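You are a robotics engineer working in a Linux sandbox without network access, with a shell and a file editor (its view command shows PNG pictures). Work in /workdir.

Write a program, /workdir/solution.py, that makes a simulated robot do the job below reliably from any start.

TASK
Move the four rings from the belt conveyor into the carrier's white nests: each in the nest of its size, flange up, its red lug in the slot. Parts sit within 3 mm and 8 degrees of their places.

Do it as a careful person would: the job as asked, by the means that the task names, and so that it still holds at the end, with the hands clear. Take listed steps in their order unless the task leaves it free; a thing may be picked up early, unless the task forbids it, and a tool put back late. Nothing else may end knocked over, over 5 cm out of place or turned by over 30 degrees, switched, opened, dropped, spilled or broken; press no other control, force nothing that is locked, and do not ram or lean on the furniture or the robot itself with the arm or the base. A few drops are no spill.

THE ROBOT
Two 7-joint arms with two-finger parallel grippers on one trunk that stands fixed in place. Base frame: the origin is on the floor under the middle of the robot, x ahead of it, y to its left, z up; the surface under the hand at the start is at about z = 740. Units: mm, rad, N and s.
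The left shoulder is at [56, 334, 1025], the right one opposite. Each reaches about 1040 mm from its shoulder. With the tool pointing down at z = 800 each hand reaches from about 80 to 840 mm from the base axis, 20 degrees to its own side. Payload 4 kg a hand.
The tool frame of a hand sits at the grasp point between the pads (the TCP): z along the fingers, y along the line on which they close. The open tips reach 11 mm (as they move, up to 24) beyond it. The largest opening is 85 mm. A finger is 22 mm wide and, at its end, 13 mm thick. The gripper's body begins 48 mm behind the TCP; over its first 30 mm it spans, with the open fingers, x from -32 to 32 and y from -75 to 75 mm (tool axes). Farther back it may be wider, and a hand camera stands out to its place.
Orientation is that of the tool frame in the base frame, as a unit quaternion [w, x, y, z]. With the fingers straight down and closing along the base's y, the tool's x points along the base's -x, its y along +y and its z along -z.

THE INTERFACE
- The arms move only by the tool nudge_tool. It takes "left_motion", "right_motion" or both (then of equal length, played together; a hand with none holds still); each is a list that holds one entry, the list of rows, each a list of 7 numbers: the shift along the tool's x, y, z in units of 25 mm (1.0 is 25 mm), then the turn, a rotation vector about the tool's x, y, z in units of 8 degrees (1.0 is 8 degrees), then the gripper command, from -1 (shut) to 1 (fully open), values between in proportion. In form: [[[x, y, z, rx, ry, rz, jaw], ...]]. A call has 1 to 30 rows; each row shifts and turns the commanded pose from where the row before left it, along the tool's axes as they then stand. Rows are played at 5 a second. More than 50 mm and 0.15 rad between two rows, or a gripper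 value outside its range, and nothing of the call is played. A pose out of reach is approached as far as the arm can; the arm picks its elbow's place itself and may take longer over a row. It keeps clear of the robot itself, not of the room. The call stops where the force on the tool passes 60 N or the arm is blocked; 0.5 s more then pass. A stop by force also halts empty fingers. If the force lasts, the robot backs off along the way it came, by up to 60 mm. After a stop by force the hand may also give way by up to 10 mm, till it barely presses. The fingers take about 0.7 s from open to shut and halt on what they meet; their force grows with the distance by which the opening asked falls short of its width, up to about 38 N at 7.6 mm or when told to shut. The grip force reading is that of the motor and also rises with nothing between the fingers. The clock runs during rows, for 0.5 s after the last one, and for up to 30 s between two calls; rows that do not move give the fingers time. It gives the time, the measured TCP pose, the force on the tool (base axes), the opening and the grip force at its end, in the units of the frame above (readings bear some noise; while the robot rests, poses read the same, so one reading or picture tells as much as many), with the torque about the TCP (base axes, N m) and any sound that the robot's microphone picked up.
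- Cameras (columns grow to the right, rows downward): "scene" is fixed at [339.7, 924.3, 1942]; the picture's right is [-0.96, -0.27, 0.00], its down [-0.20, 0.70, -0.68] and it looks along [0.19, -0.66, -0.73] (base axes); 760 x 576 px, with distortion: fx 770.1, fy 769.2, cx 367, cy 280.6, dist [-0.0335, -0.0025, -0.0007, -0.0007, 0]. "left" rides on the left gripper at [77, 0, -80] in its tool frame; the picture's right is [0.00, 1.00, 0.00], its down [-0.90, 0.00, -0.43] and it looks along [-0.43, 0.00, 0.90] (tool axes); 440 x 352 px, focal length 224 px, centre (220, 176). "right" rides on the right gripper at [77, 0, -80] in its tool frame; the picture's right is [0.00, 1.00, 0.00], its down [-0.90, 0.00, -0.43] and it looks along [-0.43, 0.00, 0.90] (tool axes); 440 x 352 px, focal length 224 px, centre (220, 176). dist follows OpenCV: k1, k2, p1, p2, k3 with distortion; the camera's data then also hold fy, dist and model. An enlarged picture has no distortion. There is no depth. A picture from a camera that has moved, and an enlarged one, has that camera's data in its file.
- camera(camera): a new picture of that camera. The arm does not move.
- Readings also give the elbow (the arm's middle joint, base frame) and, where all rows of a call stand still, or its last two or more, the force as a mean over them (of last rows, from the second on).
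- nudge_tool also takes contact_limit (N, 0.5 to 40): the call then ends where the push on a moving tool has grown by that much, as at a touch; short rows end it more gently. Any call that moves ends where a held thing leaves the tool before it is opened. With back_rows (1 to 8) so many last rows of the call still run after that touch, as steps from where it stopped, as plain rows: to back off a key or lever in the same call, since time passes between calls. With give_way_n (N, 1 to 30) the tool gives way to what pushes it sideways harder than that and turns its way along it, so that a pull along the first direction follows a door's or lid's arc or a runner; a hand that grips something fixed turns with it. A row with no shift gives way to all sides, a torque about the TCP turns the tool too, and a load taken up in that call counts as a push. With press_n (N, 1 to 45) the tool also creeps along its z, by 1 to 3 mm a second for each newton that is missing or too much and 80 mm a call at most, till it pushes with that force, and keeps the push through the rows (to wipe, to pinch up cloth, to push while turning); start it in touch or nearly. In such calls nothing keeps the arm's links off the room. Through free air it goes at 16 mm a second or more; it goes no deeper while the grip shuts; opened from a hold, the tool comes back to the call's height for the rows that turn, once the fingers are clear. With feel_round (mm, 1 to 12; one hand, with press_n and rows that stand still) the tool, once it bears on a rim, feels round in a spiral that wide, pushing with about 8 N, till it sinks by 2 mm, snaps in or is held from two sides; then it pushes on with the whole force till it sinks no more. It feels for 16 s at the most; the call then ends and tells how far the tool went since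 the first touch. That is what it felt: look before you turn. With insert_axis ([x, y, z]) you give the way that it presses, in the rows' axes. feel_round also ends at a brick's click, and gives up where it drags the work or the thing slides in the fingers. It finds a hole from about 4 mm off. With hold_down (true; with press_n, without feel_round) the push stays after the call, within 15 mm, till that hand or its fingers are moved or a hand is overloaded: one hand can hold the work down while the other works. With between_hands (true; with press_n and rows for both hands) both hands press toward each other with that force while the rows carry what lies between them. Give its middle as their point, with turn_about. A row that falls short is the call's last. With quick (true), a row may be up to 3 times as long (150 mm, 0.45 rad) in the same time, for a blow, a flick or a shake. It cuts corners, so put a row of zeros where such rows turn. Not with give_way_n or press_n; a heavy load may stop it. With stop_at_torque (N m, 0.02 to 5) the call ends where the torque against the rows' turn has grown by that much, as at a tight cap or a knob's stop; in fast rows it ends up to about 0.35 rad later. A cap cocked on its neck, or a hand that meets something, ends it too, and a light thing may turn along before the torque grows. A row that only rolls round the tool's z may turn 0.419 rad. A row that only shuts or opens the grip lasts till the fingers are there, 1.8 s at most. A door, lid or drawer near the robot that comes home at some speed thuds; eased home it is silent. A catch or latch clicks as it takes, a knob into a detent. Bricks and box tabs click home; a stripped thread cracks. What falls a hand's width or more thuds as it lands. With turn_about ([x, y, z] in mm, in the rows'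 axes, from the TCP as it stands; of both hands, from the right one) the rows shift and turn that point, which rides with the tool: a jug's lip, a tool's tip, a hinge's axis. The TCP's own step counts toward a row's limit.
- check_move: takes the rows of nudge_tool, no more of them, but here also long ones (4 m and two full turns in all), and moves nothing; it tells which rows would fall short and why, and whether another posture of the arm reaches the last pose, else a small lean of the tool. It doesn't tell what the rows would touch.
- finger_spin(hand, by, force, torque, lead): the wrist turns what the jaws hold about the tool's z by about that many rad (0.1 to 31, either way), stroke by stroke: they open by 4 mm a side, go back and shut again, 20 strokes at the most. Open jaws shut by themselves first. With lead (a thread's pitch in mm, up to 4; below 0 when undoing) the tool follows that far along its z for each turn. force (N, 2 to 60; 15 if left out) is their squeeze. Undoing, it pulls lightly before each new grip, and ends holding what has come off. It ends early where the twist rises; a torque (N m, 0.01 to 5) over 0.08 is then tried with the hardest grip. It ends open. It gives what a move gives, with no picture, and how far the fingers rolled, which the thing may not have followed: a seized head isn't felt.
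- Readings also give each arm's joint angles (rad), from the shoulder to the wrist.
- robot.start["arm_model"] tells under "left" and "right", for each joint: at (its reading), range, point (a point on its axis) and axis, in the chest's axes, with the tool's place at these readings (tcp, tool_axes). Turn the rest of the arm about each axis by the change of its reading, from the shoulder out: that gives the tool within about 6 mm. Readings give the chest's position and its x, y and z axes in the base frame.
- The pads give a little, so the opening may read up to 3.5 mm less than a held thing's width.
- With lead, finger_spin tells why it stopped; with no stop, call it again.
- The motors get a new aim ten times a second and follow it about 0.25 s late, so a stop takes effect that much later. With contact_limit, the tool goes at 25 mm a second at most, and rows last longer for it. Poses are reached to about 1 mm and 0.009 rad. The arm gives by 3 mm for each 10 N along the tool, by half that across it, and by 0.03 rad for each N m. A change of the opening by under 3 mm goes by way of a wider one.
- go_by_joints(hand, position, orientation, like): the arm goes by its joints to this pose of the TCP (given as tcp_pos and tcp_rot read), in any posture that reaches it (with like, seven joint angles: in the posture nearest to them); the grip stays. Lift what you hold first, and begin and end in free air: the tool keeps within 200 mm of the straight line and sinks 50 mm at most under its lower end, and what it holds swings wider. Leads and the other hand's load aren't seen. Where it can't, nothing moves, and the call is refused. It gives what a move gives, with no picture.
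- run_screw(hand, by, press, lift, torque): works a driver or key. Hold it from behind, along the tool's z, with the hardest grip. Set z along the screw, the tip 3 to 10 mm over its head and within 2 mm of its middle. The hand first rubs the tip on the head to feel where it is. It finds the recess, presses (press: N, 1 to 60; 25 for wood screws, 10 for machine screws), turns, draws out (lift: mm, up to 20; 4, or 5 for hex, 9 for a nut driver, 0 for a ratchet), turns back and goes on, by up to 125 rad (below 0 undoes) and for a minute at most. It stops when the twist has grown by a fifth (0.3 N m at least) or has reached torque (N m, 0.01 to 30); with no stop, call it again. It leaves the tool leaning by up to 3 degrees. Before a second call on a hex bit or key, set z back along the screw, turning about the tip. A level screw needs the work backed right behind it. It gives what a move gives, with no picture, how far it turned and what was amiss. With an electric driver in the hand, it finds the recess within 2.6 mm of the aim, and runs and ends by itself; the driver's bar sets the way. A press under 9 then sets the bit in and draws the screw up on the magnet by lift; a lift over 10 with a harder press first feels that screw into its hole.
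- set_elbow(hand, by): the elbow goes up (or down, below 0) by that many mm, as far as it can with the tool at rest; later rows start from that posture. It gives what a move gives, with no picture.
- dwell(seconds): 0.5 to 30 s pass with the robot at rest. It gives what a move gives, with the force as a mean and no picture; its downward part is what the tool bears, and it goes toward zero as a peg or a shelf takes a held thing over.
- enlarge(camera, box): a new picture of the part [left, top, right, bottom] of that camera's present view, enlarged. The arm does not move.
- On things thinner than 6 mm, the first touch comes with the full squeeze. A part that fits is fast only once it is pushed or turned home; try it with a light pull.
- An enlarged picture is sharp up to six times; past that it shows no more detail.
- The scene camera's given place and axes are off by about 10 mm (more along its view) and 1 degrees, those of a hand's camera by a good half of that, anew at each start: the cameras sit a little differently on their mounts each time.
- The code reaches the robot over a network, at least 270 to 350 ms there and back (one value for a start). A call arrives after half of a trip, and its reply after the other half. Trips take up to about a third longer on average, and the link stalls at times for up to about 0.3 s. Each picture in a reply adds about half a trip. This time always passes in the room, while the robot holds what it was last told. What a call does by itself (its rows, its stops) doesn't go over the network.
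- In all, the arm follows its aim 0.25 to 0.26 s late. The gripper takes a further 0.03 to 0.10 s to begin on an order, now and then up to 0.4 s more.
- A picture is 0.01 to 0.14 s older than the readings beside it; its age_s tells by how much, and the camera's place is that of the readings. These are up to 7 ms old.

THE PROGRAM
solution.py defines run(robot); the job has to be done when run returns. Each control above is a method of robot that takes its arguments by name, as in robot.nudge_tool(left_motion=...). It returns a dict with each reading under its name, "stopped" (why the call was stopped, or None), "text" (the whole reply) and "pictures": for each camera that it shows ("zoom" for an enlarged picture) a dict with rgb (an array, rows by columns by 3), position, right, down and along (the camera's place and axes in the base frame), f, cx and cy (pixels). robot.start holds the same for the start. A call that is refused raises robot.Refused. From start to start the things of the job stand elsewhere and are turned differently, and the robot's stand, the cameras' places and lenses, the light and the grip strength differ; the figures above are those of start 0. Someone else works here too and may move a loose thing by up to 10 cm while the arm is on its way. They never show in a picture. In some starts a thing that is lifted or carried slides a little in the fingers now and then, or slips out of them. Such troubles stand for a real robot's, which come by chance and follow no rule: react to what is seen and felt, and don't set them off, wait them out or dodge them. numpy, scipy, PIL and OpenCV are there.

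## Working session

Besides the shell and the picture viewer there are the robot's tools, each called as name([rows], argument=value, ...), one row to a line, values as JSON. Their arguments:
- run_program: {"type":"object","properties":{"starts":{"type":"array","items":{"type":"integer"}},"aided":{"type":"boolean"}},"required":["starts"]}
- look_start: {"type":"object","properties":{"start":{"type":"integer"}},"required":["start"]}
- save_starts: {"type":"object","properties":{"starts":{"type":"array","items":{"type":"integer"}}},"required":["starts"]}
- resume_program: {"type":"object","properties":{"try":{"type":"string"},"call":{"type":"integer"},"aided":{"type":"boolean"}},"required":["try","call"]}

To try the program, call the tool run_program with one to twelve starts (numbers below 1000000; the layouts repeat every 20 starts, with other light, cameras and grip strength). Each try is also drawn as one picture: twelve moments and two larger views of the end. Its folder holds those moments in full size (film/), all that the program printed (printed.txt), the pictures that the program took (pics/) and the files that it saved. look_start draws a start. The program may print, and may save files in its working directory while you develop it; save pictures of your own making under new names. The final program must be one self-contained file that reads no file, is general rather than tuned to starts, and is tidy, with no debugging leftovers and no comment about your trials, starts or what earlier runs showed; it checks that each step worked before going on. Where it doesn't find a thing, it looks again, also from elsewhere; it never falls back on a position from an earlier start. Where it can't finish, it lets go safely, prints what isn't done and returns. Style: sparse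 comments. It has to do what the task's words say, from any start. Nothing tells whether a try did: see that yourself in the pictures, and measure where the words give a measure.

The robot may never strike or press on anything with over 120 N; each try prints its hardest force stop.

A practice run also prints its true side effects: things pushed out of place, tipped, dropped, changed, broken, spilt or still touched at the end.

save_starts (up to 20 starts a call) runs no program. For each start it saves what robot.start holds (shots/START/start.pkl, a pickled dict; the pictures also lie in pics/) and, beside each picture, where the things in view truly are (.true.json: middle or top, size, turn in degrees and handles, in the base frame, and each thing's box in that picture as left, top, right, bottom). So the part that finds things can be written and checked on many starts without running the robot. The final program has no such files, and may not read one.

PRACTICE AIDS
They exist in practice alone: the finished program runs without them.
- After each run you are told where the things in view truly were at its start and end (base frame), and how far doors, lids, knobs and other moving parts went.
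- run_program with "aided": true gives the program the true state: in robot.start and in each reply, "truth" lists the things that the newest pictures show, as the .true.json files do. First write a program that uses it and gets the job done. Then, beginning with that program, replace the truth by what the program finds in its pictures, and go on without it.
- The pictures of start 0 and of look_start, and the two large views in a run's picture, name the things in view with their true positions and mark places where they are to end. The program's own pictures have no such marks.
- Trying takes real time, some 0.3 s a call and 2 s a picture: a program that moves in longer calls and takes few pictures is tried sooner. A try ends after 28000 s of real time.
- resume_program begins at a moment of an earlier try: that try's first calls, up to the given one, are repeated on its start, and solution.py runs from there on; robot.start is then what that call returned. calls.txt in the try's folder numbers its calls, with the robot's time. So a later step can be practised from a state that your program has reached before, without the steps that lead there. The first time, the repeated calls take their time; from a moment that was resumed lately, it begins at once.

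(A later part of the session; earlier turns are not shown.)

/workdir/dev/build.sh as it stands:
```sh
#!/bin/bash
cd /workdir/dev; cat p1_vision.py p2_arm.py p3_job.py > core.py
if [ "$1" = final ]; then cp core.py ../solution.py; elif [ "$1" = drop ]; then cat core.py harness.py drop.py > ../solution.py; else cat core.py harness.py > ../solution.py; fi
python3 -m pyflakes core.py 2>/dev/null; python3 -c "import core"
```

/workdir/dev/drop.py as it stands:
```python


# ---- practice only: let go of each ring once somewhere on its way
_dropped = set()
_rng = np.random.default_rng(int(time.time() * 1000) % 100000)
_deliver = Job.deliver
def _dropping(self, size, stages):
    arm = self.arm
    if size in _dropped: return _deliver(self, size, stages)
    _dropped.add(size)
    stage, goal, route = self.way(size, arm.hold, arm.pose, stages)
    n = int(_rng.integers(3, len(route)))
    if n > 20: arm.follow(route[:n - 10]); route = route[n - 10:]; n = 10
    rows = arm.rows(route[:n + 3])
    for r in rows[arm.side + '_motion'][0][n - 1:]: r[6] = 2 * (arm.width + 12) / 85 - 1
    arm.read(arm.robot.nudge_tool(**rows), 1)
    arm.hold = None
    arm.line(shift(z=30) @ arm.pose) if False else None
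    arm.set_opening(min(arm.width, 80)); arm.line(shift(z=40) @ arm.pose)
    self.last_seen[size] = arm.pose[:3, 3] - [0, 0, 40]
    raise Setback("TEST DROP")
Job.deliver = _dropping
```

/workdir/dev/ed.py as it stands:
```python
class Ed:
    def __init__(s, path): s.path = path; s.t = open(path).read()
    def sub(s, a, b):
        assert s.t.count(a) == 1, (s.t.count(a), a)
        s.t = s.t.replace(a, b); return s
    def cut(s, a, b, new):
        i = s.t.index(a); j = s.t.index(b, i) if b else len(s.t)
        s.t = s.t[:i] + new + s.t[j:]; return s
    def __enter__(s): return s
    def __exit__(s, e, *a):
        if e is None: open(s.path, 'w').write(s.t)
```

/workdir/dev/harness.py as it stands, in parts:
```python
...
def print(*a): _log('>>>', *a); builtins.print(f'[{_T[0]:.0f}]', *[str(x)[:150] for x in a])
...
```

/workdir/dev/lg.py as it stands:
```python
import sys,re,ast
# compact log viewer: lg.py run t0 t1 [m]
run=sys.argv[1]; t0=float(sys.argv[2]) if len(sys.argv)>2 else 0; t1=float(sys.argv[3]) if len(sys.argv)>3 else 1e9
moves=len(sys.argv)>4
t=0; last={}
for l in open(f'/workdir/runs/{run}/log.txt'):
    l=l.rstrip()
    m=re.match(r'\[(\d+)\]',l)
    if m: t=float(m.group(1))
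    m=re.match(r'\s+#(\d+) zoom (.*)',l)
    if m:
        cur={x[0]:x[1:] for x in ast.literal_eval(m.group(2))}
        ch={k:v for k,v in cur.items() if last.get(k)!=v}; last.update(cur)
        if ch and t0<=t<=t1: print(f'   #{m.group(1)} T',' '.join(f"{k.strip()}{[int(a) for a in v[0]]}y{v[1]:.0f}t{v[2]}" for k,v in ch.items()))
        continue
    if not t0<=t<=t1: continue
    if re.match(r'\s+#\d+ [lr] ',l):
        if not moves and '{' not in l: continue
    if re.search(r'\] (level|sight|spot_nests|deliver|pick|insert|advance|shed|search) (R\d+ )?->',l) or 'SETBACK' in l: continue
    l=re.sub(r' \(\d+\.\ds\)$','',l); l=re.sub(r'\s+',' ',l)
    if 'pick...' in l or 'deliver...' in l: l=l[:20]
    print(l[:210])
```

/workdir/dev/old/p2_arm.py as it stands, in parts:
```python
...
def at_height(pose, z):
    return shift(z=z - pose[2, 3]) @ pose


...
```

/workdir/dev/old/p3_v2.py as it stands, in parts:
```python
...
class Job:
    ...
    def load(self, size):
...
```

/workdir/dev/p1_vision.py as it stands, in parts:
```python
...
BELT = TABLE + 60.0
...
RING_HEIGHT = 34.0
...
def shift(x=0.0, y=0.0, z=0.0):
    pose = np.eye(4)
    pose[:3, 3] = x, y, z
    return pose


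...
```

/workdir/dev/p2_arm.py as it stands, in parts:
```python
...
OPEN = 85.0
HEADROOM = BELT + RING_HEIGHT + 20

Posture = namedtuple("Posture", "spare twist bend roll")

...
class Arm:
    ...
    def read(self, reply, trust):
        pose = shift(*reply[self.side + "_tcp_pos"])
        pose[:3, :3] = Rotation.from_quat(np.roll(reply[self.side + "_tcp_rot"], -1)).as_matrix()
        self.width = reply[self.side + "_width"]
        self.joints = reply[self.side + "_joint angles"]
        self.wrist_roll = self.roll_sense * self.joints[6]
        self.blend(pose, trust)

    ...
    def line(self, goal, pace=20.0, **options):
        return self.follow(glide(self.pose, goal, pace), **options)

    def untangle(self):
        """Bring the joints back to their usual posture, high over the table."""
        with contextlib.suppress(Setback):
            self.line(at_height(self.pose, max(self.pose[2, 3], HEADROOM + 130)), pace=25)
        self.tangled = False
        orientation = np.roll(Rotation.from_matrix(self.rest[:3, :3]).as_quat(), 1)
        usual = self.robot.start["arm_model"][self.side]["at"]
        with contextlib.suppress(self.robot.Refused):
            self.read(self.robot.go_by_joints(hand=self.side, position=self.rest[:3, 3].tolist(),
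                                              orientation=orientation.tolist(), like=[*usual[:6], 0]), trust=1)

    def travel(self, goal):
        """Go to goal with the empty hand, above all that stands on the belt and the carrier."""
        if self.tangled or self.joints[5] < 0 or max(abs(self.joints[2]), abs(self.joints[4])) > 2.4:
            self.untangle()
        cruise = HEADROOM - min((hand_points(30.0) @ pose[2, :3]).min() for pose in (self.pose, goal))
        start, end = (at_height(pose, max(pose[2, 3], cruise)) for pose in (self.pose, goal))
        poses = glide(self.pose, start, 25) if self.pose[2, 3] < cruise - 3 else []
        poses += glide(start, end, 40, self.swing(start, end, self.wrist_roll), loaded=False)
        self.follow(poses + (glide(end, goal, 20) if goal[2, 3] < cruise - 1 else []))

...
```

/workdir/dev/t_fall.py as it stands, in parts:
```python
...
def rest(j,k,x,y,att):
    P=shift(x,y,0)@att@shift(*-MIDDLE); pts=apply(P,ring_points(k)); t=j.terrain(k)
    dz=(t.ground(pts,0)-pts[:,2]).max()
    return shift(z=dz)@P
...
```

save_starts(starts=[120,121,122,123,124,125,126,127,128,129,130,131,132,133,134,135,136,137,138,139])

```text
shots/120: start.pkl, pics/000_scene.true.json, pics/000_right.true.json, pics/000_left.true.json
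shots/121: start.pkl, pics/000_scene.true.json, pics/000_right.true.json, pics/000_left.true.json
shots/122: start.pkl, pics/000_scene.true.json, pics/000_right.true.json, pics/000_left.true.json
shots/123: start.pkl, pics/000_scene.true.json, pics/000_right.true.json, pics/000_left.true.json
shots/124: start.pkl, pics/000_scene.true.json, pics/000_right.true.json, pics/000_left.true.json
shots/125: start.pkl, pics/000_scene.true.json, pics/000_right.true.json, pics/000_left.true.json
shots/126: start.pkl, pics/000_scene.true.json, pics/000_right.true.json, pics/000_left.true.json
shots/127: start.pkl, pics/000_scene.true.json, pics/000_right.true.json, pics/000_left.true.json
shots/128: start.pkl, pics/000_scene.true.json, pics/000_right.true.json, pics/000_left.true.json
shots/129: start.pkl, pics/000_scene.true.json, pics/000_right.true.json, pics/000_left.true.json
shots/130: start.pkl, pics/000_scene.true.json, pics/000_right.true.json, pics/000_left.true.json
shots/131: start.pkl, pics/000_scene.true.json, pics/000_right.true.json, pics/000_left.true.json
shots/132: start.pkl, pics/000_scene.true.json, pics/000_right.true.json, pics/000_left.true.json
shots/133: start.pkl, pics/000_scene.true.json, pics/000_right.true.json, pics/000_left.true.json
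shots/134: start.pkl, pics/000_scene.true.json, pics/000_right.true.json, pics/000_left.true.json
shots/135: start.pkl, pics/000_scene.true.json, pics/000_right.true.json, pics/000_left.true.json
shots/136: start.pkl, pics/000_scene.true.json, pics/000_right.true.json, pics/000_left.true.json
shots/137: start.pkl, pics/000_scene.true.json, pics/000_right.true.json, pics/000_left.true.json
shots/138: start.pkl, pics/000_scene.true.json, pics/000_right.true.json, pics/000_left.true.json
shots/139: start.pkl, pics/000_scene.true.json, pics/000_right.true.json, pics/000_left.true.json
```

save_starts(starts=[140,141,142,143,144,145,146,147,148,149,150,151,152,153,154,155,156,157,158,159])

```text
shots/140: start.pkl, pics/000_scene.true.json, pics/000_right.true.json, pics/000_left.true.json
shots/141: start.pkl, pics/000_scene.true.json, pics/000_right.true.json, pics/000_left.true.json
shots/142: start.pkl, pics/000_scene.true.json, pics/000_right.true.json, pics/000_left.true.json
shots/143: start.pkl, pics/000_scene.true.json, pics/000_right.true.json, pics/000_left.true.json
shots/144: start.pkl, pics/000_scene.true.json, pics/000_right.true.json, pics/000_left.true.json
shots/145: start.pkl, pics/000_scene.true.json, pics/000_right.true.json, pics/000_left.true.json
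shots/146: start.pkl, pics/000_scene.true.json, pics/000_right.true.json, pics/000_left.true.json
shots/147: start.pkl, pics/000_scene.true.json, pics/000_right.true.json, pics/000_left.true.json
shots/148: start.pkl, pics/000_scene.true.json, pics/000_right.true.json, pics/000_left.true.json
shots/149: start.pkl, pics/000_scene.true.json, pics/000_right.true.json, pics/000_left.true.json
shots/150: start.pkl, pics/000_scene.true.json, pics/000_right.true.json, pics/000_left.true.json
shots/151: start.pkl, pics/000_scene.true.json, pics/000_right.true.json, pics/000_left.true.json
shots/152: start.pkl, pics/000_scene.true.json, pics/000_right.true.json, pics/000_left.true.json
shots/153: start.pkl, pics/000_scene.true.json, pics/000_right.true.json, pics/000_left.true.json
shots/154: start.pkl, pics/000_scene.true.json, pics/000_right.true.json, pics/000_left.true.json
shots/155: start.pkl, pics/000_scene.true.json, pics/000_right.true.json, pics/000_left.true.json
shots/156: start.pkl, pics/000_scene.true.json, pics/000_right.true.json, pics/000_left.true.json
shots/157: start.pkl, pics/000_scene.true.json, pics/000_right.true.json, pics/000_left.true.json
shots/158: start.pkl, pics/000_scene.true.json, pics/000_right.true.json, pics/000_left.true.json
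shots/159: start.pkl, pics/000_scene.true.json, pics/000_right.true.json, pics/000_left.true.json
```

save_starts(starts=[160,161,162,163,164,165,166,167,168,169,170,171,172,173,174,175,176,177,178,179])

```text
shots/160: start.pkl, pics/000_scene.true.json, pics/000_right.true.json, pics/000_left.true.json
shots/161: start.pkl, pics/000_scene.true.json, pics/000_right.true.json, pics/000_left.true.json
shots/162: start.pkl, pics/000_scene.true.json, pics/000_right.true.json, pics/000_left.true.json
shots/163: start.pkl, pics/000_scene.true.json, pics/000_right.true.json, pics/000_left.true.json
shots/164: start.pkl, pics/000_scene.true.json, pics/000_right.true.json, pics/000_left.true.json
shots/165: start.pkl, pics/000_scene.true.json, pics/000_right.true.json, pics/000_left.true.json
shots/166: start.pkl, pics/000_scene.true.json, pics/000_right.true.json, pics/000_left.true.json
shots/167: start.pkl, pics/000_scene.true.json, pics/000_right.true.json, pics/000_left.true.json
shots/168: start.pkl, pics/000_scene.true.json, pics/000_right.true.json, pics/000_left.true.json
shots/169: start.pkl, pics/000_scene.true.json, pics/000_right.true.json, pics/000_left.true.json
shots/170: start.pkl, pics/000_scene.true.json, pics/000_right.true.json, pics/000_left.true.json
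shots/171: start.pkl, pics/000_scene.true.json, pics/000_right.true.json, pics/000_left.true.json
shots/172: start.pkl, pics/000_scene.true.json, pics/000_right.true.json, pics/000_left.true.json
shots/173: start.pkl, pics/000_scene.true.json, pics/000_right.true.json, pics/000_left.true.json
shots/174: start.pkl, pics/000_scene.true.json, pics/000_right.true.json, pics/000_left.true.json
shots/175: start.pkl, pics/000_scene.true.json, pics/000_right.true.json, pics/000_left.true.json
shots/176: start.pkl, pics/000_scene.true.json, pics/000_right.true.json, pics/000_left.true.json
shots/177: start.pkl, pics/000_scene.true.json, pics/000_right.true.json, pics/000_left.true.json
shots/178: start.pkl, pics/000_scene.true.json, pics/000_right.true.json, pics/000_left.true.json
shots/179: start.pkl, pics/000_scene.true.json, pics/000_right.true.json, pics/000_left.true.json
```

save_starts(starts=[180,181,182,183,184,185,186,187,188,189,190,191,192,193,194,195,196,197,198,199])

```text
shots/180: start.pkl, pics/000_scene.true.json, pics/000_right.true.json, pics/000_left.true.json
shots/181: start.pkl, pics/000_scene.true.json, pics/000_right.true.json, pics/000_left.true.json
shots/182: start.pkl, pics/000_scene.true.json, pics/000_right.true.json, pics/000_left.true.json
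shots/183: start.pkl, pics/000_scene.true.json, pics/000_right.true.json, pics/000_left.true.json
shots/184: start.pkl, pics/000_scene.true.json, pics/000_right.true.json, pics/000_left.true.json
shots/185: start.pkl, pics/000_scene.true.json, pics/000_right.true.json, pics/000_left.true.json
shots/186: start.pkl, pics/000_scene.true.json, pics/000_right.true.json, pics/000_left.true.json
shots/187: start.pkl, pics/000_scene.true.json, pics/000_right.true.json, pics/000_left.true.json
shots/188: start.pkl, pics/000_scene.true.json, pics/000_right.true.json, pics/000_left.true.json
shots/189: start.pkl, pics/000_scene.true.json, pics/000_right.true.json, pics/000_left.true.json
shots/190: start.pkl, pics/000_scene.true.json, pics/000_right.true.json, pics/000_left.true.json
shots/191: start.pkl, pics/000_scene.true.json, pics/000_right.true.json, pics/000_left.true.json
shots/192: start.pkl, pics/000_scene.true.json, pics/000_right.true.json, pics/000_left.true.json
shots/193: start.pkl, pics/000_scene.true.json, pics/000_right.true.json, pics/000_left.true.json
shots/194: start.pkl, pics/000_scene.true.json, pics/000_right.true.json, pics/000_left.true.json
shots/195: start.pkl, pics/000_scene.true.json, pics/000_right.true.json, pics/000_left.true.json
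shots/196: start.pkl, pics/000_scene.true.json, pics/000_right.true.json, pics/000_left.true.json
shots/197: start.pkl, pics/000_scene.true.json, pics/000_right.true.json, pics/000_left.true.json
shots/198: start.pkl, pics/000_scene.true.json, pics/000_right.true.json, pics/000_left.true.json
shots/199: start.pkl, pics/000_scene.true.json, pics/000_right.true.json, pics/000_left.true.json
```

```bash
cd /workdir/dev; python3 - <<'E'
import pickle,numpy as np,json
np.set_printoptions(precision=2,suppress=True,linewidth=200)
Q=[];P=[];C=[];ch=[]
for s in list(range(20))+[51]+list(range(100,200)):
    d=pickle.load(open(f'/workdir/shots/{s}/start.pkl','rb'))
    T={}
    for c in ('scene','left','right'):
        for t in json.load(open(f'../shots/{s}/pics/000_{c}.true.json'))['things']: T[t['name']]=t
    if 'nest carrier' in T: C.append([*T['nest carrier']['centre'],T['nest carrier']['yaw']])
    ch.append(d['chest position'])
    for h in ('left','right'):
        q=np.array(d[h+'_joint angles']); Q.append(q); P.append(np.r_[d[h+'_tcp_pos'][0],d[h+'_tcp_pos'][1]*(1 if h=='left' else -1),d[h+'_tcp_pos'][2],d[h+'_tcp_rot']])
        if q[1]<0.15 or abs(q[2])>1.5 or abs(q[0])>1.2 or abs(q[4])>1 or q[5]<0.8: print(s,h,q,d[h+'_tcp_pos'],d[h+'_elbow'])
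Q=np.array(Q);P=np.array(P);C=np.array(C)
print(Q.min(0),Q.max(0));print(P.min(0),P.max(0));print(C.min(0),C.max(0)); print(np.min(ch,0),np.max(ch,0))
print(sorted({t for s in range(100,200) for c in ('scene','left','right') for t in [x['name'] for x in json.load(open(f'../shots/{s}/pics/000_{c}.true.json'))['things']]}))
E
```

```text
0 left [-0.72  0.1   0.05  1.68 -0.01  1.36 -2.36] [310.6, 571.5, 1068.5] [84.9, 363.0, 1444.7]
51 right [ 2.12 -0.72  1.35  1.68  0.7   1.63  2.36] [430.5, -332.9, 1059.6] [208.2, -557.9, 1345.9]
111 right [ 2.09 -0.71  1.34  1.68  0.69  1.63  2.38] [426.5, -337.8, 1062.5] [198.7, -558.0, 1346.6]
122 right [ 2.04 -0.66  1.35  1.66  0.64  1.63  2.44] [419.6, -345.1, 1075.2] [185.9, -552.3, 1359.1]
131 right [ 2.08 -0.67  1.36  1.64  0.65  1.65  2.42] [427.2, -337.8, 1079.2] [193.1, -548.4, 1357.0]
142 right [ 2.06 -0.67  1.35  1.65  0.65  1.65  2.43] [422.1, -341.4, 1077.7] [189.5, -549.1, 1358.2]
172 right [-0.79  0.63 -1.51  1.57  0.63  1.53  2.41] [454.9, -297.9, 1050.1] [222.8, -509.2, 1368.6]
[-0.87 -0.72 -1.51  1.07 -0.64  1.22 -2.84] [2.12 0.78 1.42 1.68 0.7  1.65 2.86]
[310.6   8.1 979.5  -0.   -0.    1.   -0. ] [ 564.8  571.5 1090.4    0.     0.     1.     0. ]
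[ 405. -100.  751.  -90.] [555. 100. 751. -90.]
[  -1.7   -1.5 1023.5] [   1.4    1.5 1026. ]
['large lugged ring', 'largest lugged ring', 'leaflet', 'nest carrier', 'small lugged ring', 'smallest lugged ring', 'two-way radio']
```

```bash
cd /workdir/dev; python3 - <<'E'
from ed import Ed
with Ed('p2_arm.py') as e:
    e.cut('    def untangle(self):','    def travel(self, goal):','''    def awkward(self):
        """Whether the shoulder or the wrist is flipped or wound up."""
        swivel, lift, upper_roll, _, fore_roll, bend, _ = self.joints
        return (lift < 0 and abs(swivel) > 1.5) or abs(upper_roll) > 2.0 or abs(fore_roll) > 2.4 or bend < 0

    def untangle(self):
        """Bring the joints back to their usual posture, high up at the arm's side."""
        with contextlib.suppress(Setback):
            self.line(at_height(self.pose, max(self.pose[2, 3], self.rest[2, 3])), pace=25)
            self.line(shift(*(self.rest - self.pose)[:3, 3]) @ self.pose, pace=40)
        self.tangled = False
        orientation = np.roll(Rotation.from_matrix(self.rest[:3, :3]).as_quat(), 1)
        with contextlib.suppress(self.robot.Refused):
            self.read(self.robot.go_by_joints(hand=self.side, position=self.rest[:3, 3].tolist(),
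                                              orientation=orientation.tolist(), like=ELBOW_UP), trust=1)

''')
    e.sub("if self.tangled or self.joints[5] < 0 or max(abs(self.joints[2]), abs(self.joints[4])) > 2.4:","if self.tangled or self.awkward():")
    e.sub('''HEADROOM = BELT + RING_HEIGHT + 20
''','''HEADROOM = BELT + RING_HEIGHT + 20
ELBOW_UP = [-0.6, 0.4, 0.0, 1.7, 0.0, 1.2, 0.5]
''')
with Ed('drop.py') as e:
    e.sub("    n = int(_rng.integers(3, len(route)))","    if len(route) < 5: return _deliver(self, size, stages)\n    n = int(_rng.integers(3, len(route)))")
E
sed -n '/def awkward/,/def park/p' p2_arm.py; ./build.sh
```

```text
    def awkward(self):
        """Whether the shoulder or the wrist is flipped or wound up."""
        swivel, lift, upper_roll, _, fore_roll, bend, _ = self.joints
        return (lift < 0 and abs(swivel) > 1.5) or abs(upper_roll) > 2.0 or abs(fore_roll) > 2.4 or bend < 0

    def untangle(self):
        """Bring the joints back to their usual posture, high up at the arm's side."""
        with contextlib.suppress(Setback):
            self.line(at_height(self.pose, max(self.pose[2, 3], self.rest[2, 3])), pace=25)
            self.line(shift(*(self.rest - self.pose)[:3, 3]) @ self.pose, pace=40)
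        self.tangled = False
        orientation = np.roll(Rotation.from_matrix(self.rest[:3, :3]).as_quat(), 1)
        with contextlib.suppress(self.robot.Refused):
            self.read(self.robot.go_by_joints(hand=self.side, position=self.rest[:3, 3].tolist(),
                                              orientation=orientation.tolist(), like=ELBOW_UP), trust=1)

    def travel(self, goal):
        """Go to goal with the empty hand, above all that stands on the belt and the carrier."""
        if self.tangled or self.awkward():
            self.untangle()
        cruise = HEADROOM - min((hand_points(30.0) @ pose[2, :3]).min() for pose in (self.pose, goal))
        start, end = (at_height(pose, max(pose[2, 3], cruise)) for pose in (self.pose, goal))
        poses = glide(self.pose, start, 25) if self.pose[2, 3] < cruise - 3 else []
        poses += glide(start, end, 40, self.swing(start, end, self.wrist_roll), loaded=False)
        self.follow(poses + (glide(end, goal, 20) if goal[2, 3] < cruise - 1 else []))

    def park(self):
```

run_program(starts=[51,111,122,142], aided=true)

```text
start 51: the program ran to its end; ended at 250 s after 135 calls; force stops 0; side effects: none; picture: runs/024_start51/film.png
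truly, at the start (base frame, mm): smallest lugged ring middle [721.0, -413.0, 817.0], turned 7.0 degrees; small lugged ring middle [729.0, 76.0, 817.0], turned -150.0 degrees; large lugged ring middle [722.0, -279.0, 817.0], turned -73.0 degrees; largest lugged ring middle [719.0, -55.0, 817.0], turned -69.0 degrees; nest carrier middle [555.0, -100.0, 751.0], turned -90.0 degrees
truly, at the end (base frame, mm): smallest lugged ring middle [556.0, -50.0, 769.0], turned 1.0 degrees; small lugged ring middle [556.0, -249.0, 769.0], turned 91.0 degrees; large lugged ring middle [555.0, 48.0, 769.0], turned -90.0 degrees; largest lugged ring middle [554.0, -150.0, 769.0], turned 180.0 degrees; nest carrier middle [555.0, -100.0, 751.0], turned -90.0 degrees
[250] All four rings are in their nests.

start 111: the program ran to its end; ended at 438 s after 244 calls; force stops 0; side effects: none; picture: runs/024_start111/film.png
truly, at the start (base frame, mm): smallest lugged ring middle [721.0, -413.0, 817.0], turned 7.0 degrees; small lugged ring middle [729.0, 76.0, 817.0], turned -150.0 degrees; large lugged ring middle [722.0, -279.0, 817.0], turned -73.0 degrees; largest lugged ring middle [719.0, -55.0, 817.0], turned -69.0 degrees; nest carrier middle [555.0, -100.0, 751.0], turned -90.0 degrees
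truly, at the end (base frame, mm): smallest lugged ring middle [557.0, -50.0, 769.0], turned 0.0 degrees; small lugged ring middle [555.0, -248.0, 769.0], turned 90.0 degrees; large lugged ring middle [556.0, 49.0, 769.0], turned -90.0 degrees; largest lugged ring middle [553.0, -150.0, 769.0], turned 180.0 degrees; nest carrier middle [555.0, -100.0, 751.0], turned -90.0 degrees
[112] small ring: it slipped out of the fingers
[156] small ring: it slides in the fingers
[269] small ring: it slides in the fingers
[381] largest ring: it slipped out of the fingers
[438] All four rings are in their nests.

start 122: the program ran to its end; ended at 234 s after 130 calls; force stops 0; side effects: none; picture: runs/024_start122/film.png
truly, at the start (base frame, mm): smallest lugged ring middle [630.0, -444.0, 817.0], turned 95.0 degrees; small lugged ring middle [606.0, 223.0, 817.0], turned -151.0 degrees; large lugged ring middle [632.0, -363.0, 817.0], turned 135.0 degrees; largest lugged ring middle [619.0, -166.0, 817.0], turned 27.0 degrees; nest carrier middle [455.0, -100.0, 751.0], turned -90.0 degrees
truly, at the end (base frame, mm): smallest lugged ring middle [457.0, -49.0, 769.0], turned 0.0 degrees; small lugged ring middle [455.0, -248.0, 769.0], turned 90.0 degrees; large lugged ring middle [455.0, 50.0, 769.0], turned -90.0 degrees; largest lugged ring middle [453.0, -150.0, 769.0], turned 180.0 degrees; nest carrier middle [455.0, -100.0, 751.0], turned -90.0 degrees
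[234] All four rings are in their nests.

start 142: the program ran to its end; ended at 233 s after 130 calls; force stops 0; side effects: none; picture: runs/024_start142/film.png
truly, at the start (base frame, mm): smallest lugged ring middle [630.0, -444.0, 817.0], turned 95.0 degrees; small lugged ring middle [606.0, 223.0, 817.0], turned -151.0 degrees; large lugged ring middle [632.0, -363.0, 817.0], turned 135.0 degrees; largest lugged ring middle [619.0, -166.0, 817.0], turned 27.0 degrees; nest carrier middle [455.0, -100.0, 751.0], turned -90.0 degrees
truly, at the end (base frame, mm): smallest lugged ring middle [457.0, -49.0, 769.0], turned 0.0 degrees; small lugged ring middle [455.0, -248.0, 769.0], turned 90.0 degrees; large lugged ring middle [455.0, 48.0, 769.0], turned -90.0 degrees; largest lugged ring middle [453.0, -150.0, 769.0], turned 179.0 degrees; nest carrier middle [455.0, -100.0, 751.0], turned -90.0 degrees
[232] All four rings are in their nests.
```

```bash
cd /workdir/dev; for s in 51 111 122 142; do grep -E "^   #" ../runs/024_start$s/log.txt | head -5 | cut -c1-130; echo; done; python3 lg.py 024_start111 100 300 | cut -c1-180 | grep -v "locate.*q0\.[0-4]"
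```

```text
   #1 r 1r [430.3, -333.1, 1059.6] F [-1.0, -0.1, -0.8] w 85.1 q [ 2.1 -0.7  1.3  1.7  0.7  1.6  2.4]  
   #2 r 7r [402.3, -579.3, 983.5] F [-0.1, 0.3, 0.0] w 85.1 q [ 1.7 -1.   1.3  1.7  1.   1.7  2.8]  
   #3 go_by_joints 12.8 None
   #4 r 1r [405.2, -577.3, 985.5] F [0.3, -0.4, 0.2] w 85.1 q [-0.6  0.3  0.1  1.7 -0.   1.2  0.5]  
   #5 l 7r [557.8, -80.9, 901.5] F [-0.4, 0.4, -0.7] w 85.0 q [ 0.6  0.9 -0.3  0.8  0.2  1.4  2.1]  

   #1 r 1r [426.4, -338.0, 1062.5] F [0.3, -0.1, 0.2] w 85.3 q [ 2.1 -0.7  1.3  1.7  0.7  1.6  2.4]  
   #2 r 7r [403.7, -576.9, 983.4] F [0.7, -0.1, 0.3] w 85.3 q [ 1.7 -1.   1.3  1.7  1.   1.7  2.8]  
   #3 go_by_joints 12.3 None
   #4 r 1r [403.0, -577.3, 985.3] F [-0.2, -0.2, -0.4] w 85.3 q [-0.6  0.3  0.   1.7  0.   1.1  0.5]  
   #5 l 6r [554.5, -73.3, 902.7] F [0.6, 0.7, 0.9] w 85.1 q [ 0.7  0.9 -0.   0.9  0.   1.3  2.2]  

   #1 r 1r [419.5, -345.3, 1075.2] F [-0.5, -0.2, 0.3] w 85.2 q [ 2.  -0.7  1.4  1.7  0.6  1.6  2.4]  
   #2 r 7r [405.1, -576.9, 985.6] F [-0.3, 0.6, -1.3] w 85.2 q [ 1.7 -1.   1.4  1.7  1.   1.6  2.8]  
   #3 go_by_joints 13.1 None
   #4 r 1r [405.6, -578.5, 984.8] F [0.1, 0.5, -0.3] w 85.2 q [-0.6  0.3  0.   1.7 -0.   1.1  0.5]  
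   #5 l 5r [456.6, -77.5, 901.2] F [0.7, -1.1, 0.7] w 85.1 q [ 0.8  0.7  0.   1.3 -0.   1.2  2.2]  

   #1 r 1r [422.0, -341.6, 1077.7] F [-1.3, -0.2, 1.5] w 85.0 q [ 2.1 -0.7  1.3  1.6  0.6  1.6  2.4]  
   #2 r 7r [403.9, -579.8, 981.7] F [-0.2, 0.5, -0.5] w 85.0 q [ 1.7 -1.   1.4  1.7  1.   1.7  2.8]  
   #3 go_by_joints 11.6 None
   #4 r 1r [404.6, -576.3, 983.4] F [0.6, 0.2, 0.2] w 85.0 q [-0.6  0.3  0.   1.7 -0.   1.1  0.5]  
   #5 l 6r [454.1, -71.2, 901.9] F [0.7, -0.1, 0.2] w 85.3 q [ 0.6  0.8 -0.5  1.3  0.3  1.2  1.9]  

[103] locate R23 -> q0.82(730.2,76.2,834.1 yaw -149.9 tilt 0.4)c[730.1 76.1 817.1]
   #62 T small lu[729, 76, 834]y-150t0
[108] locate R24 -> q0.85(731.2,76.2,850.5 yaw -150.0 tilt 0.2)c[731.2 76.2 833.5]
[108] deliver... ['1
[108] way -> ((), (555.9,-247.3,789.1 yaw 91.8 tilt 162.1), [36 items])
 #64 l 30r [622.0, 74.4, 853.7] F [0.2, -0.1, -1.7] w 0.0 q [0.7 1. 0.3 0.9 0. 1.3 1.2] {'stopped': 'stopped in row 10 (left hand): the held thing left the tool; the commanded pose
>>> small ring: it slipped out of the fingers
[112] shed... ['1']
[116] advance... ['1']
[116] search... ['1']
   #70 T small lu[609, 131, 760]y-130t84
[120] locate R25 -> q0.59(592.2,139.1,754.8 yaw -79.8 tilt 84.8)c[605.5 128.7 753.2]
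[120] locate R26 -> q0.63(592.1,138.9,755.4 yaw -78.9 tilt 84.7)c[605.6 128.6 753.8]
[120] locate R27 -> None
[120] hunt R30 -> q0.63(592.1,138.9,755.4 yaw -78.9 tilt 84.7)c[605.6 128.6 753.8]
[137] locate R31 -> q0.76(597.0,144.1,760.4 yaw -132.0 tilt 85.2)c[610.3 133.6 759. ]
[137] confirm -> True
[137] advance... ['1']
[137] plan -> left cost 22.9 w44.0 o66 hold(-4.2,15.7,5.2 yaw -75.0 tilt 114.0) tool(596.0,149.0,776.7 yaw 144.5 tilt 157.9)
[146] locate R32 -> q1.03(598.0,143.0,762.3 yaw -136.9 tilt 83.4)c[611.2 132.4 760.3]
[146] confirm -> True
[146] plan -> left cost 19.7 w44.0 o66 hold(-3.3,12.1,3.6 yaw -75.0 tilt 114.0) tool(597.3,145.5,775.1 yaw 143.1 tilt 161.4)
[146] way -> ((0, 0.21), (562.2,156.5,783.3 yaw 80.0 tilt 126.0), [22 items])
[146] pick... ['1', 
[152] locate R33 -> q1.02(597.7,142.8,762.5 yaw -136.6 tilt 83.3)c[610.9 132.3 760.5]
   #87 T small lu[614, 127, 760]y-120t86
[156] locate R34 -> q0.76(599.8,137.0,759.1 yaw -130.9 tilt 85.7)c[614.6 128.7 757.8]
>>> small ring: it slides in the fingers
[156] shed... ['1']
 #89 l 10r [601.4, 145.2, 803.9] F [-1.4, 1.3, 7.0] w 5.5 q [ 0.7 0.9 0.8 1.7 -1.2 0.9 -1.8] 5 {'stopped': "stopped in row 2 (left hand): the force on the tool changed by as much a
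[166] advance... ['1']
[166] search... ['1']
   #94 T small lu[618, 124, 761]y-124t84
[171] locate R35 -> q0.57(633.0,115.0,758.1 yaw -117.5 tilt 93.4)c[619. 124.6 759.1]
[171] locate R36 -> None
[171] hunt R40 -> q0.57(633.0,115.0,758.1 yaw -117.5 tilt 93.4)c[619. 124.6 759.1]
[186] locate R41 -> q0.52(630.7,116.2,755.0 yaw -114.9 tilt 95.8)c[616.8 125.7 756.7]
[186] confirm -> False
[190] locate R42 -> q0.51(610.2,109.4,774.6 yaw -160.3 tilt 71.9)c[618.3 123.4 769.3]
[190] locate R46 -> None
[190] hunt R47 -> q0.51(610.2,109.4,774.6 yaw -160.3 tilt 71.9)c[618.3 123.4 769.3]
[205] locate R48 -> q0.51(606.9,107.3,770.4 yaw -167.2 tilt 77.3)c[616.6 120.7 766.6]
[205] confirm -> False
[210] locate R49 -> q0.91(605.3,133.6,758.6 yaw -120.0 tilt 84.2)c[619.3 124.1 756.9]
[210] hunt R50 -> q0.91(605.3,133.6,758.6 yaw -120.0 tilt 84.2)c[619.3 124.1 756.9]
[210] advance... ['1']
[210] plan -> left cost 23.4 w44.0 o66 hold(-0.0,17.4,1.7 yaw -90.0 tilt 102.0) tool(606.1,134.7,776.0 yaw 146.3 tilt 172.5)
[220] locate R51 -> q1.00(605.8,134.8,762.3 yaw -112.6 tilt 83.3)c[619.8 125.2 760.3]
[220] confirm -> True
[220] plan -> left cost 22.8 w44.0 o66 hold(-0.0,14.4,8.4 yaw -90.0 tilt 126.0) tool(602.0,141.0,777.2 yaw 150.0 tilt 148.7)
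[225] locate R52 -> q1.01(605.0,133.9,762.1 yaw -112.9 tilt 83.2)c[618.9 124.3 760. ]
[225] confirm -> True
[225] plan -> left cost 22.8 w44.0 o66 hold(-0.0,14.4,8.4 yaw -90.0 tilt 126.0) tool(601.1,140.1,777.0 yaw 149.8 tilt 148.9)
[225] way -> ((0, 0.21), (559.0,156.7,788.4 yaw 60.0 tilt 138.0), [25 items])
[225] pick... ['1', 
[230] locate R53 -> q1.00(606.3,134.4,762.4 yaw -111.8 tilt 83.5)c[620.2 124.8 760.5]
   #127 T small lu[618, 124, 777]y-124t84
[234] locate R54 -> q1.00(605.8,135.1,778.5 yaw -112.9 tilt 83.2)c[619.6 125.5 776.5]
[234] deliver... ['1
[234] way -> ((0, 0.21), (558.0,157.7,788.7 yaw 60.0 tilt 137.9), [24 items])
   #130 T small lu[563, 166, 785]y150t13
[240] locate R55 -> q0.89(565.3,167.7,800.1 yaw 149.9 tilt 12.2)c[563.5 164.6 783.5]
[240] way -> ((0, 0.21), (557.8,157.5,789.9 yaw 60.0 tilt 137.8), [(558.0,157.9,808.0 yaw 60.0 tilt 138.0), (557.8,157.5,808.0 yaw 60.0 tilt 137.8), (557.8,157.5,807.9 yaw 60.0 til
 #133 l 9r [558.0, 156.6, 787.6] F [-0.2, -1.0, 0.4] w 47.3 q [ 1.3 1.2 1.1 1.6 -0.3 0.8 -1.5] 5 {'stopped': "stopped in row 9 (left hand): the force on the tool changed by as much
   #136 T small lu[564, 166, 757]y151t0
[249] locate R56 -> q0.97(565.3,165.1,771.7 yaw 151.7 tilt 0.8)c[565.5 165.2 754.7]
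[249] confirm -> True
[249] advance... ['1']
[249] plan -> right cost 0.0 w44.0 o60 hold(0.0,0.0,2.7 yaw 0.0 tilt 180.0) tool(565.3,165.1,774.4 yaw 151.7 tilt 179.2)
[260] locate R57 -> q1.02(565.4,165.4,773.7 yaw 151.8 tilt 0.2)c[565.4 165.4 756.7]
[260] confirm -> True
[260] plan -> right cost 0.0 w44.0 o60 hold(0.0,0.0,2.7 yaw 0.0 tilt 180.0) tool(565.2,165.5,776.7 yaw 151.8 tilt 180.0)
[260] way -> ((), (555.8,-249.2,788.7 yaw 91.7 tilt 180.0), [32 items])
[260] pick... ['1', 
[265] locate R58 -> q1.03(565.2,165.4,773.7 yaw 151.7 tilt 0.4)c[565.2 165.3 756.7]
   #147 T small lu[567, 165, 757]y153t0
[269] locate R59 -> q0.96(568.6,163.9,772.1 yaw 153.4 tilt 0.3)c[568.7 163.9 755.1]
>>> small ring: it slides in the fingers
[269] shed... ['1']
 #149 r 9r [565.7, 164.4, 792.8] F [-0.2, 0.1, 0.3] w 44.1 q [ 0.7 1.3 -0.4 0.5 0.4 1.4 1.8] 5 {'stopped': "stopped in row 3 (right hand): the force on the tool changed by as much 
[276] advance... ['1']
[276] search... ['1']
[285] locate R60 -> q0.94(568.0,163.6,771.2 yaw 153.5 tilt 0.2)c[568. 163.5 754.2]
[285] hunt R61 -> q0.94(568.7,163.7,774.0 yaw 154.0 tilt 0.0)c[568.7 163.7 757. ]
[285] advance... ['1']
[285] plan -> right cost 0.0 w44.0 o60 hold(0.0,0.0,2.7 yaw 0.0 tilt 180.0) tool(568.7,163.7,776.7 yaw 154.0 tilt 180.0)
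[300] locate R62 -> q0.99(569.4,164.0,773.9 yaw 153.6 tilt 0.2)c[569.5 164. 756.9]
[300] confirm -> True
[300] plan -> right cost 0.0 w44.0 o60 hold(0.0,0.0,2.7 yaw 0.0 tilt 180.0) tool(569.4,164.0,776.7 yaw 153.6 tilt 180.0)
[300] way -> ((), (555.8,-249.2,788.7 yaw 91.7 tilt 180.0), [32 items])
[300] pick... ['1', 
```

run_program(starts=[200,201,202,203,204,205,206,207,208,209,210,211], aided=true)

```text
start 200: the program ran to its end; ended at 223 s after 120 calls; force stops 0; side effects: none; picture: runs/025_start200/film.png
truly, at the start (base frame, mm): smallest lugged ring middle [657.0, -218.0, 817.0], turned 7.0 degrees; small lugged ring middle [687.0, 227.0, 817.0], turned 119.0 degrees; large lugged ring middle [677.0, 130.0, 817.0], turned -101.0 degrees; largest lugged ring middle [669.0, -18.0, 817.0], turned 110.0 degrees; nest carrier middle [505.0, -100.0, 751.0], turned -90.0 degrees
truly, at the end (base frame, mm): smallest lugged ring middle [507.0, -50.0, 769.0], turned 0.0 degrees; small lugged ring middle [505.0, -249.0, 769.0], turned 90.0 degrees; large lugged ring middle [506.0, 49.0, 769.0], turned -90.0 degrees; largest lugged ring middle [503.0, -149.0, 769.0], turned 180.0 degrees; nest carrier middle [505.0, -100.0, 751.0], turned -90.0 degrees
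[223] All four rings are in their nests.

start 201: the program ran to its end; ended at 405 s after 209 calls; force stops 0; side effects: none; picture: runs/025_start201/film.png
truly, at the start (base frame, mm): smallest lugged ring middle [558.0, 91.0, 817.0], turned -27.0 degrees; small lugged ring middle [556.0, 428.0, 817.0], turned 41.0 degrees; large lugged ring middle [559.0, -39.0, 817.0], turned -70.0 degrees; largest lugged ring middle [570.0, 191.0, 817.0], turned -91.0 degrees; nest carrier middle [405.0, 100.0, 751.0], turned -90.0 degrees; leaflet middle [764.0, 230.0, 873.0], turned -95.0 degrees
truly, at the end (base frame, mm): smallest lugged ring middle [406.0, 150.0, 769.0], turned 0.0 degrees; small lugged ring middle [406.0, -49.0, 769.0], turned 90.0 degrees; large lugged ring middle [405.0, 249.0, 769.0], turned -90.0 degrees; largest lugged ring middle [403.0, 50.0, 769.0], turned 180.0 degrees; nest carrier middle [405.0, 100.0, 751.0], turned -90.0 degrees
[111] small ring: it slipped out of the fingers
[192] large ring: it slipped out of the fingers
[317] largest ring: it slides in the fingers
[405] All four rings are in their nests.

start 202: the program ran to its end; ended at 256 s after 128 calls; force stops 0; side effects: none; picture: runs/025_start202/film.png
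truly, at the start (base frame, mm): smallest lugged ring middle [630.0, -444.0, 817.0], turned 95.0 degrees; small lugged ring middle [606.0, 223.0, 817.0], turned -151.0 degrees; large lugged ring middle [632.0, -363.0, 817.0], turned 135.0 degrees; largest lugged ring middle [619.0, -166.0, 817.0], turned 27.0 degrees; nest carrier middle [455.0, -100.0, 751.0], turned -90.0 degrees
truly, at the end (base frame, mm): smallest lugged ring middle [457.0, -50.0, 769.0], turned 0.0 degrees; small lugged ring middle [455.0, -248.0, 769.0], turned 91.0 degrees; large lugged ring middle [456.0, 49.0, 769.0], turned -91.0 degrees; largest lugged ring middle [454.0, -150.0, 769.0], turned 180.0 degrees; nest carrier middle [455.0, -100.0, 751.0], turned -90.0 degrees
[220] largest ring: it slipped out of the fingers
[256] All four rings are in their nests.

start 203: the program ran to its end; ended at 285 s after 154 calls; force stops 0; side effects: none; picture: runs/025_start203/film.png
truly, at the start (base frame, mm): smallest lugged ring middle [641.0, -349.0, 817.0], turned -155.0 degrees; small lugged ring middle [635.0, 217.0, 817.0], turned 154.0 degrees; large lugged ring middle [617.0, -160.0, 817.0], turned 84.0 degrees; largest lugged ring middle [617.0, 48.0, 817.0], turned 108.0 degrees; nest carrier middle [455.0, -50.0, 751.0], turned -90.0 degrees; leaflet middle [851.0, 193.0, 873.0], turned -94.0 degrees; two-way radio middle [880.0, -250.0, 832.0], turned -80.0 degrees
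truly, at the end (base frame, mm): smallest lugged ring middle [456.0, 0.0, 769.0], turned 0.0 degrees; small lugged ring middle [455.0, -198.0, 769.0], turned 91.0 degrees; large lugged ring middle [455.0, 98.0, 769.0], turned -91.0 degrees; largest lugged ring middle [453.0, -100.0, 769.0], turned 180.0 degrees; nest carrier middle [455.0, -50.0, 751.0], turned -90.0 degrees
[132] small ring: it slipped out of the fingers
[285] All four rings are in their nests.

start 204: the program ran to its end; ended at 244 s after 125 calls; force stops 0; side effects: none; picture: runs/025_start204/film.png
truly, at the start (base frame, mm): smallest lugged ring middle [604.0, -167.0, 817.0], turned 145.0 degrees; small lugged ring middle [624.0, 288.0, 817.0], turned 52.0 degrees; large lugged ring middle [620.0, 103.0, 817.0], turned -150.0 degrees; largest lugged ring middle [613.0, 2.0, 817.0], turned 94.0 degrees; nest carrier middle [455.0, 0.0, 751.0], turned -90.0 degrees; leaflet middle [831.0, 125.0, 873.0], turned -100.0 degrees; two-way radio middle [880.0, -200.0, 832.0], turned -80.0 degrees
truly, at the end (base frame, mm): smallest lugged ring middle [456.0, 51.0, 769.0], turned -1.0 degrees; small lugged ring middle [456.0, -149.0, 769.0], turned 90.0 degrees; large lugged ring middle [455.0, 149.0, 769.0], turned -90.0 degrees; largest lugged ring middle [453.0, -50.0, 769.0], turned 180.0 degrees; nest carrier middle [455.0, 0.0, 751.0], turned -90.0 degrees
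[243] All four rings are in their nests.

start 205: the program ran to its end; ended at 215 s after 127 calls; force stops 0; side effects: none; picture: runs/025_start205/film.png
truly, at the start (base frame, mm): smallest lugged ring middle [595.0, -224.0, 817.0], turned -125.0 degrees; small lugged ring middle [600.0, 125.0, 817.0], turned -87.0 degrees; large lugged ring middle [637.0, -122.0, 817.0], turned 86.0 degrees; largest lugged ring middle [609.0, -27.0, 817.0], turned 129.0 degrees; nest carrier middle [455.0, -50.0, 751.0], turned -90.0 degrees; leaflet middle [837.0, 76.0, 873.0], turned -98.0 degrees; two-way radio middle [880.0, -250.0, 832.0], turned -80.0 degrees
truly, at the end (base frame, mm): smallest lugged ring middle [457.0, 1.0, 769.0], turned 0.0 degrees; small lugged ring middle [455.0, -198.0, 769.0], turned 91.0 degrees; large lugged ring middle [455.0, 99.0, 769.0], turned -90.0 degrees; largest lugged ring middle [455.0, -100.0, 769.0], turned -180.0 degrees; nest carrier middle [455.0, -50.0, 751.0], turned -90.0 degrees
[214] All four rings are in their nests.

start 206: the program ran to its end; ended at 230 s after 127 calls; force stops 0; side effects: none; picture: runs/025_start206/film.png
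truly, at the start (base frame, mm): smallest lugged ring middle [598.0, -184.0, 817.0], turned 78.0 degrees; small lugged ring middle [610.0, 260.0, 817.0], turned 23.0 degrees; large lugged ring middle [614.0, -295.0, 817.0], turned 135.0 degrees; largest lugged ring middle [625.0, 33.0, 817.0], turned -57.0 degrees; nest carrier middle [455.0, 50.0, 751.0], turned -90.0 degrees; leaflet middle [904.0, 240.0, 873.0], turned -90.0 degrees
truly, at the end (base frame, mm): smallest lugged ring middle [457.0, 100.0, 769.0], turned 0.0 degrees; small lugged ring middle [455.0, -99.0, 769.0], turned 90.0 degrees; large lugged ring middle [455.0, 199.0, 769.0], turned -90.0 degrees; largest lugged ring middle [453.0, 0.0, 769.0], turned 180.0 degrees; nest carrier middle [455.0, 50.0, 751.0], turned -90.0 degrees
[230] All four rings are in their nests.

start 207: the program ran to its end; ended at 310 s after 171 calls; force stops 0; side effects: none; picture: runs/025_start207/film.png
truly, at the start (base frame, mm): smallest lugged ring middle [603.0, -66.0, 817.0], turned 141.0 degrees; small lugged ring middle [628.0, 277.0, 817.0], turned -100.0 degrees; large lugged ring middle [635.0, -194.0, 817.0], turned -132.0 degrees; largest lugged ring middle [614.0, 167.0, 817.0], turned -95.0 degrees; nest carrier middle [455.0, -50.0, 751.0], turned -90.0 degrees
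truly, at the end (base frame, mm): smallest lugged ring middle [457.0, 0.0, 769.0], turned 0.0 degrees; small lugged ring middle [455.0, -199.0, 769.0], turned 90.0 degrees; large lugged ring middle [456.0, 99.0, 769.0], turned -91.0 degrees; largest lugged ring middle [453.0, -100.0, 769.0], turned 179.0 degrees; nest carrier middle [455.0, -50.0, 751.0], turned -90.0 degrees
[111] small ring: it slipped out of the fingers
[138] small ring: it slipped out of the fingers
[310] All four rings are in their nests.

start 208: the program ran to its end; ended at 247 s after 130 calls; force stops 0; side effects: none; picture: runs/025_start208/film.png
truly, at the start (base frame, mm): smallest lugged ring middle [702.0, -268.0, 817.0], turned -178.0 degrees; small lugged ring middle [709.0, 43.0, 817.0], turned -25.0 degrees; large lugged ring middle [724.0, -46.0, 817.0], turned -25.0 degrees; largest lugged ring middle [725.0, 283.0, 817.0], turned -73.0 degrees; nest carrier middle [555.0, 50.0, 751.0], turned -90.0 degrees
truly, at the end (base frame, mm): smallest lugged ring middle [557.0, 101.0, 769.0], turned 0.0 degrees; small lugged ring middle [555.0, -99.0, 769.0], turned 91.0 degrees; large lugged ring middle [554.0, 199.0, 769.0], turned -90.0 degrees; largest lugged ring middle [553.0, 0.0, 769.0], turned -180.0 degrees; nest carrier middle [555.0, 50.0, 751.0], turned -90.0 degrees
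[247] All four rings are in their nests.

start 209: the program ran to its end; ended at 440 s after 220 calls; force stops 0; side effects: none; picture: runs/025_start209/film.png
truly, at the start (base frame, mm): smallest lugged ring middle [591.0, -174.0, 817.0], turned -51.0 degrees; small lugged ring middle [554.0, 294.0, 817.0], turned -161.0 degrees; large lugged ring middle [571.0, -56.0, 817.0], turned -82.0 degrees; largest lugged ring middle [574.0, 138.0, 817.0], turned -50.0 degrees; nest carrier middle [405.0, 0.0, 751.0], turned -90.0 degrees; leaflet middle [852.0, 173.0, 873.0], turned -90.0 degrees
truly, at the end (base frame, mm): smallest lugged ring middle [406.0, 50.0, 769.0], turned 1.0 degrees; small lugged ring middle [405.0, -148.0, 769.0], turned 91.0 degrees; large lugged ring middle [405.0, 148.0, 769.0], turned -91.0 degrees; largest lugged ring middle [403.0, -50.0, 769.0], turned 180.0 degrees; nest carrier middle [405.0, 0.0, 751.0], turned -90.0 degrees
[70] smallest ring: it slipped out of the fingers
[147] smallest ring: it isn't where it was put down
[294] large ring: it slipped out of the fingers
[335] large ring: it slipped out of the fingers
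[440] All four rings are in their nests.

start 210: the program ran to its end; ended at 232 s after 127 calls; force stops 0; side effects: none; picture: runs/025_start210/film.png
truly, at the start (base frame, mm): smallest lugged ring middle [666.0, -196.0, 817.0], turned 168.0 degrees; small lugged ring middle [651.0, 175.0, 817.0], turned -19.0 degrees; large lugged ring middle [678.0, -36.0, 817.0], turned 127.0 degrees; largest lugged ring middle [681.0, 273.0, 817.0], turned 54.0 degrees; nest carrier middle [505.0, 0.0, 751.0], turned -90.0 degrees
truly, at the end (base frame, mm): smallest lugged ring middle [507.0, 50.0, 769.0], turned 0.0 degrees; large lugged ring middle [505.0, 148.0, 769.0], turned -90.0 degrees; largest lugged ring middle [503.0, -50.0, 769.0], turned 180.0 degrees; nest carrier middle [505.0, 0.0, 751.0], turned -90.0 degrees
[232] All four rings are in their nests.

start 211: the program ran to its end; ended at 279 s after 135 calls; force stops 0; side effects: none; picture: runs/025_start211/film.png
truly, at the start (base frame, mm): smallest lugged ring middle [721.0, -413.0, 817.0], turned 7.0 degrees; small lugged ring middle [729.0, 76.0, 817.0], turned -150.0 degrees; large lugged ring middle [722.0, -279.0, 817.0], turned -73.0 degrees; largest lugged ring middle [719.0, -55.0, 817.0], turned -69.0 degrees; nest carrier middle [555.0, -100.0, 751.0], turned -90.0 degrees
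truly, at the end (base frame, mm): smallest lugged ring middle [557.0, -50.0, 769.0], turned -1.0 degrees; small lugged ring middle [555.0, -249.0, 769.0], turned 91.0 degrees; large lugged ring middle [555.0, 48.0, 769.0], turned -90.0 degrees; largest lugged ring middle [554.0, -149.0, 769.0], turned -180.0 degrees; nest carrier middle [555.0, -100.0, 751.0], turned -90.0 degrees
[278] All four rings are in their nests.
```

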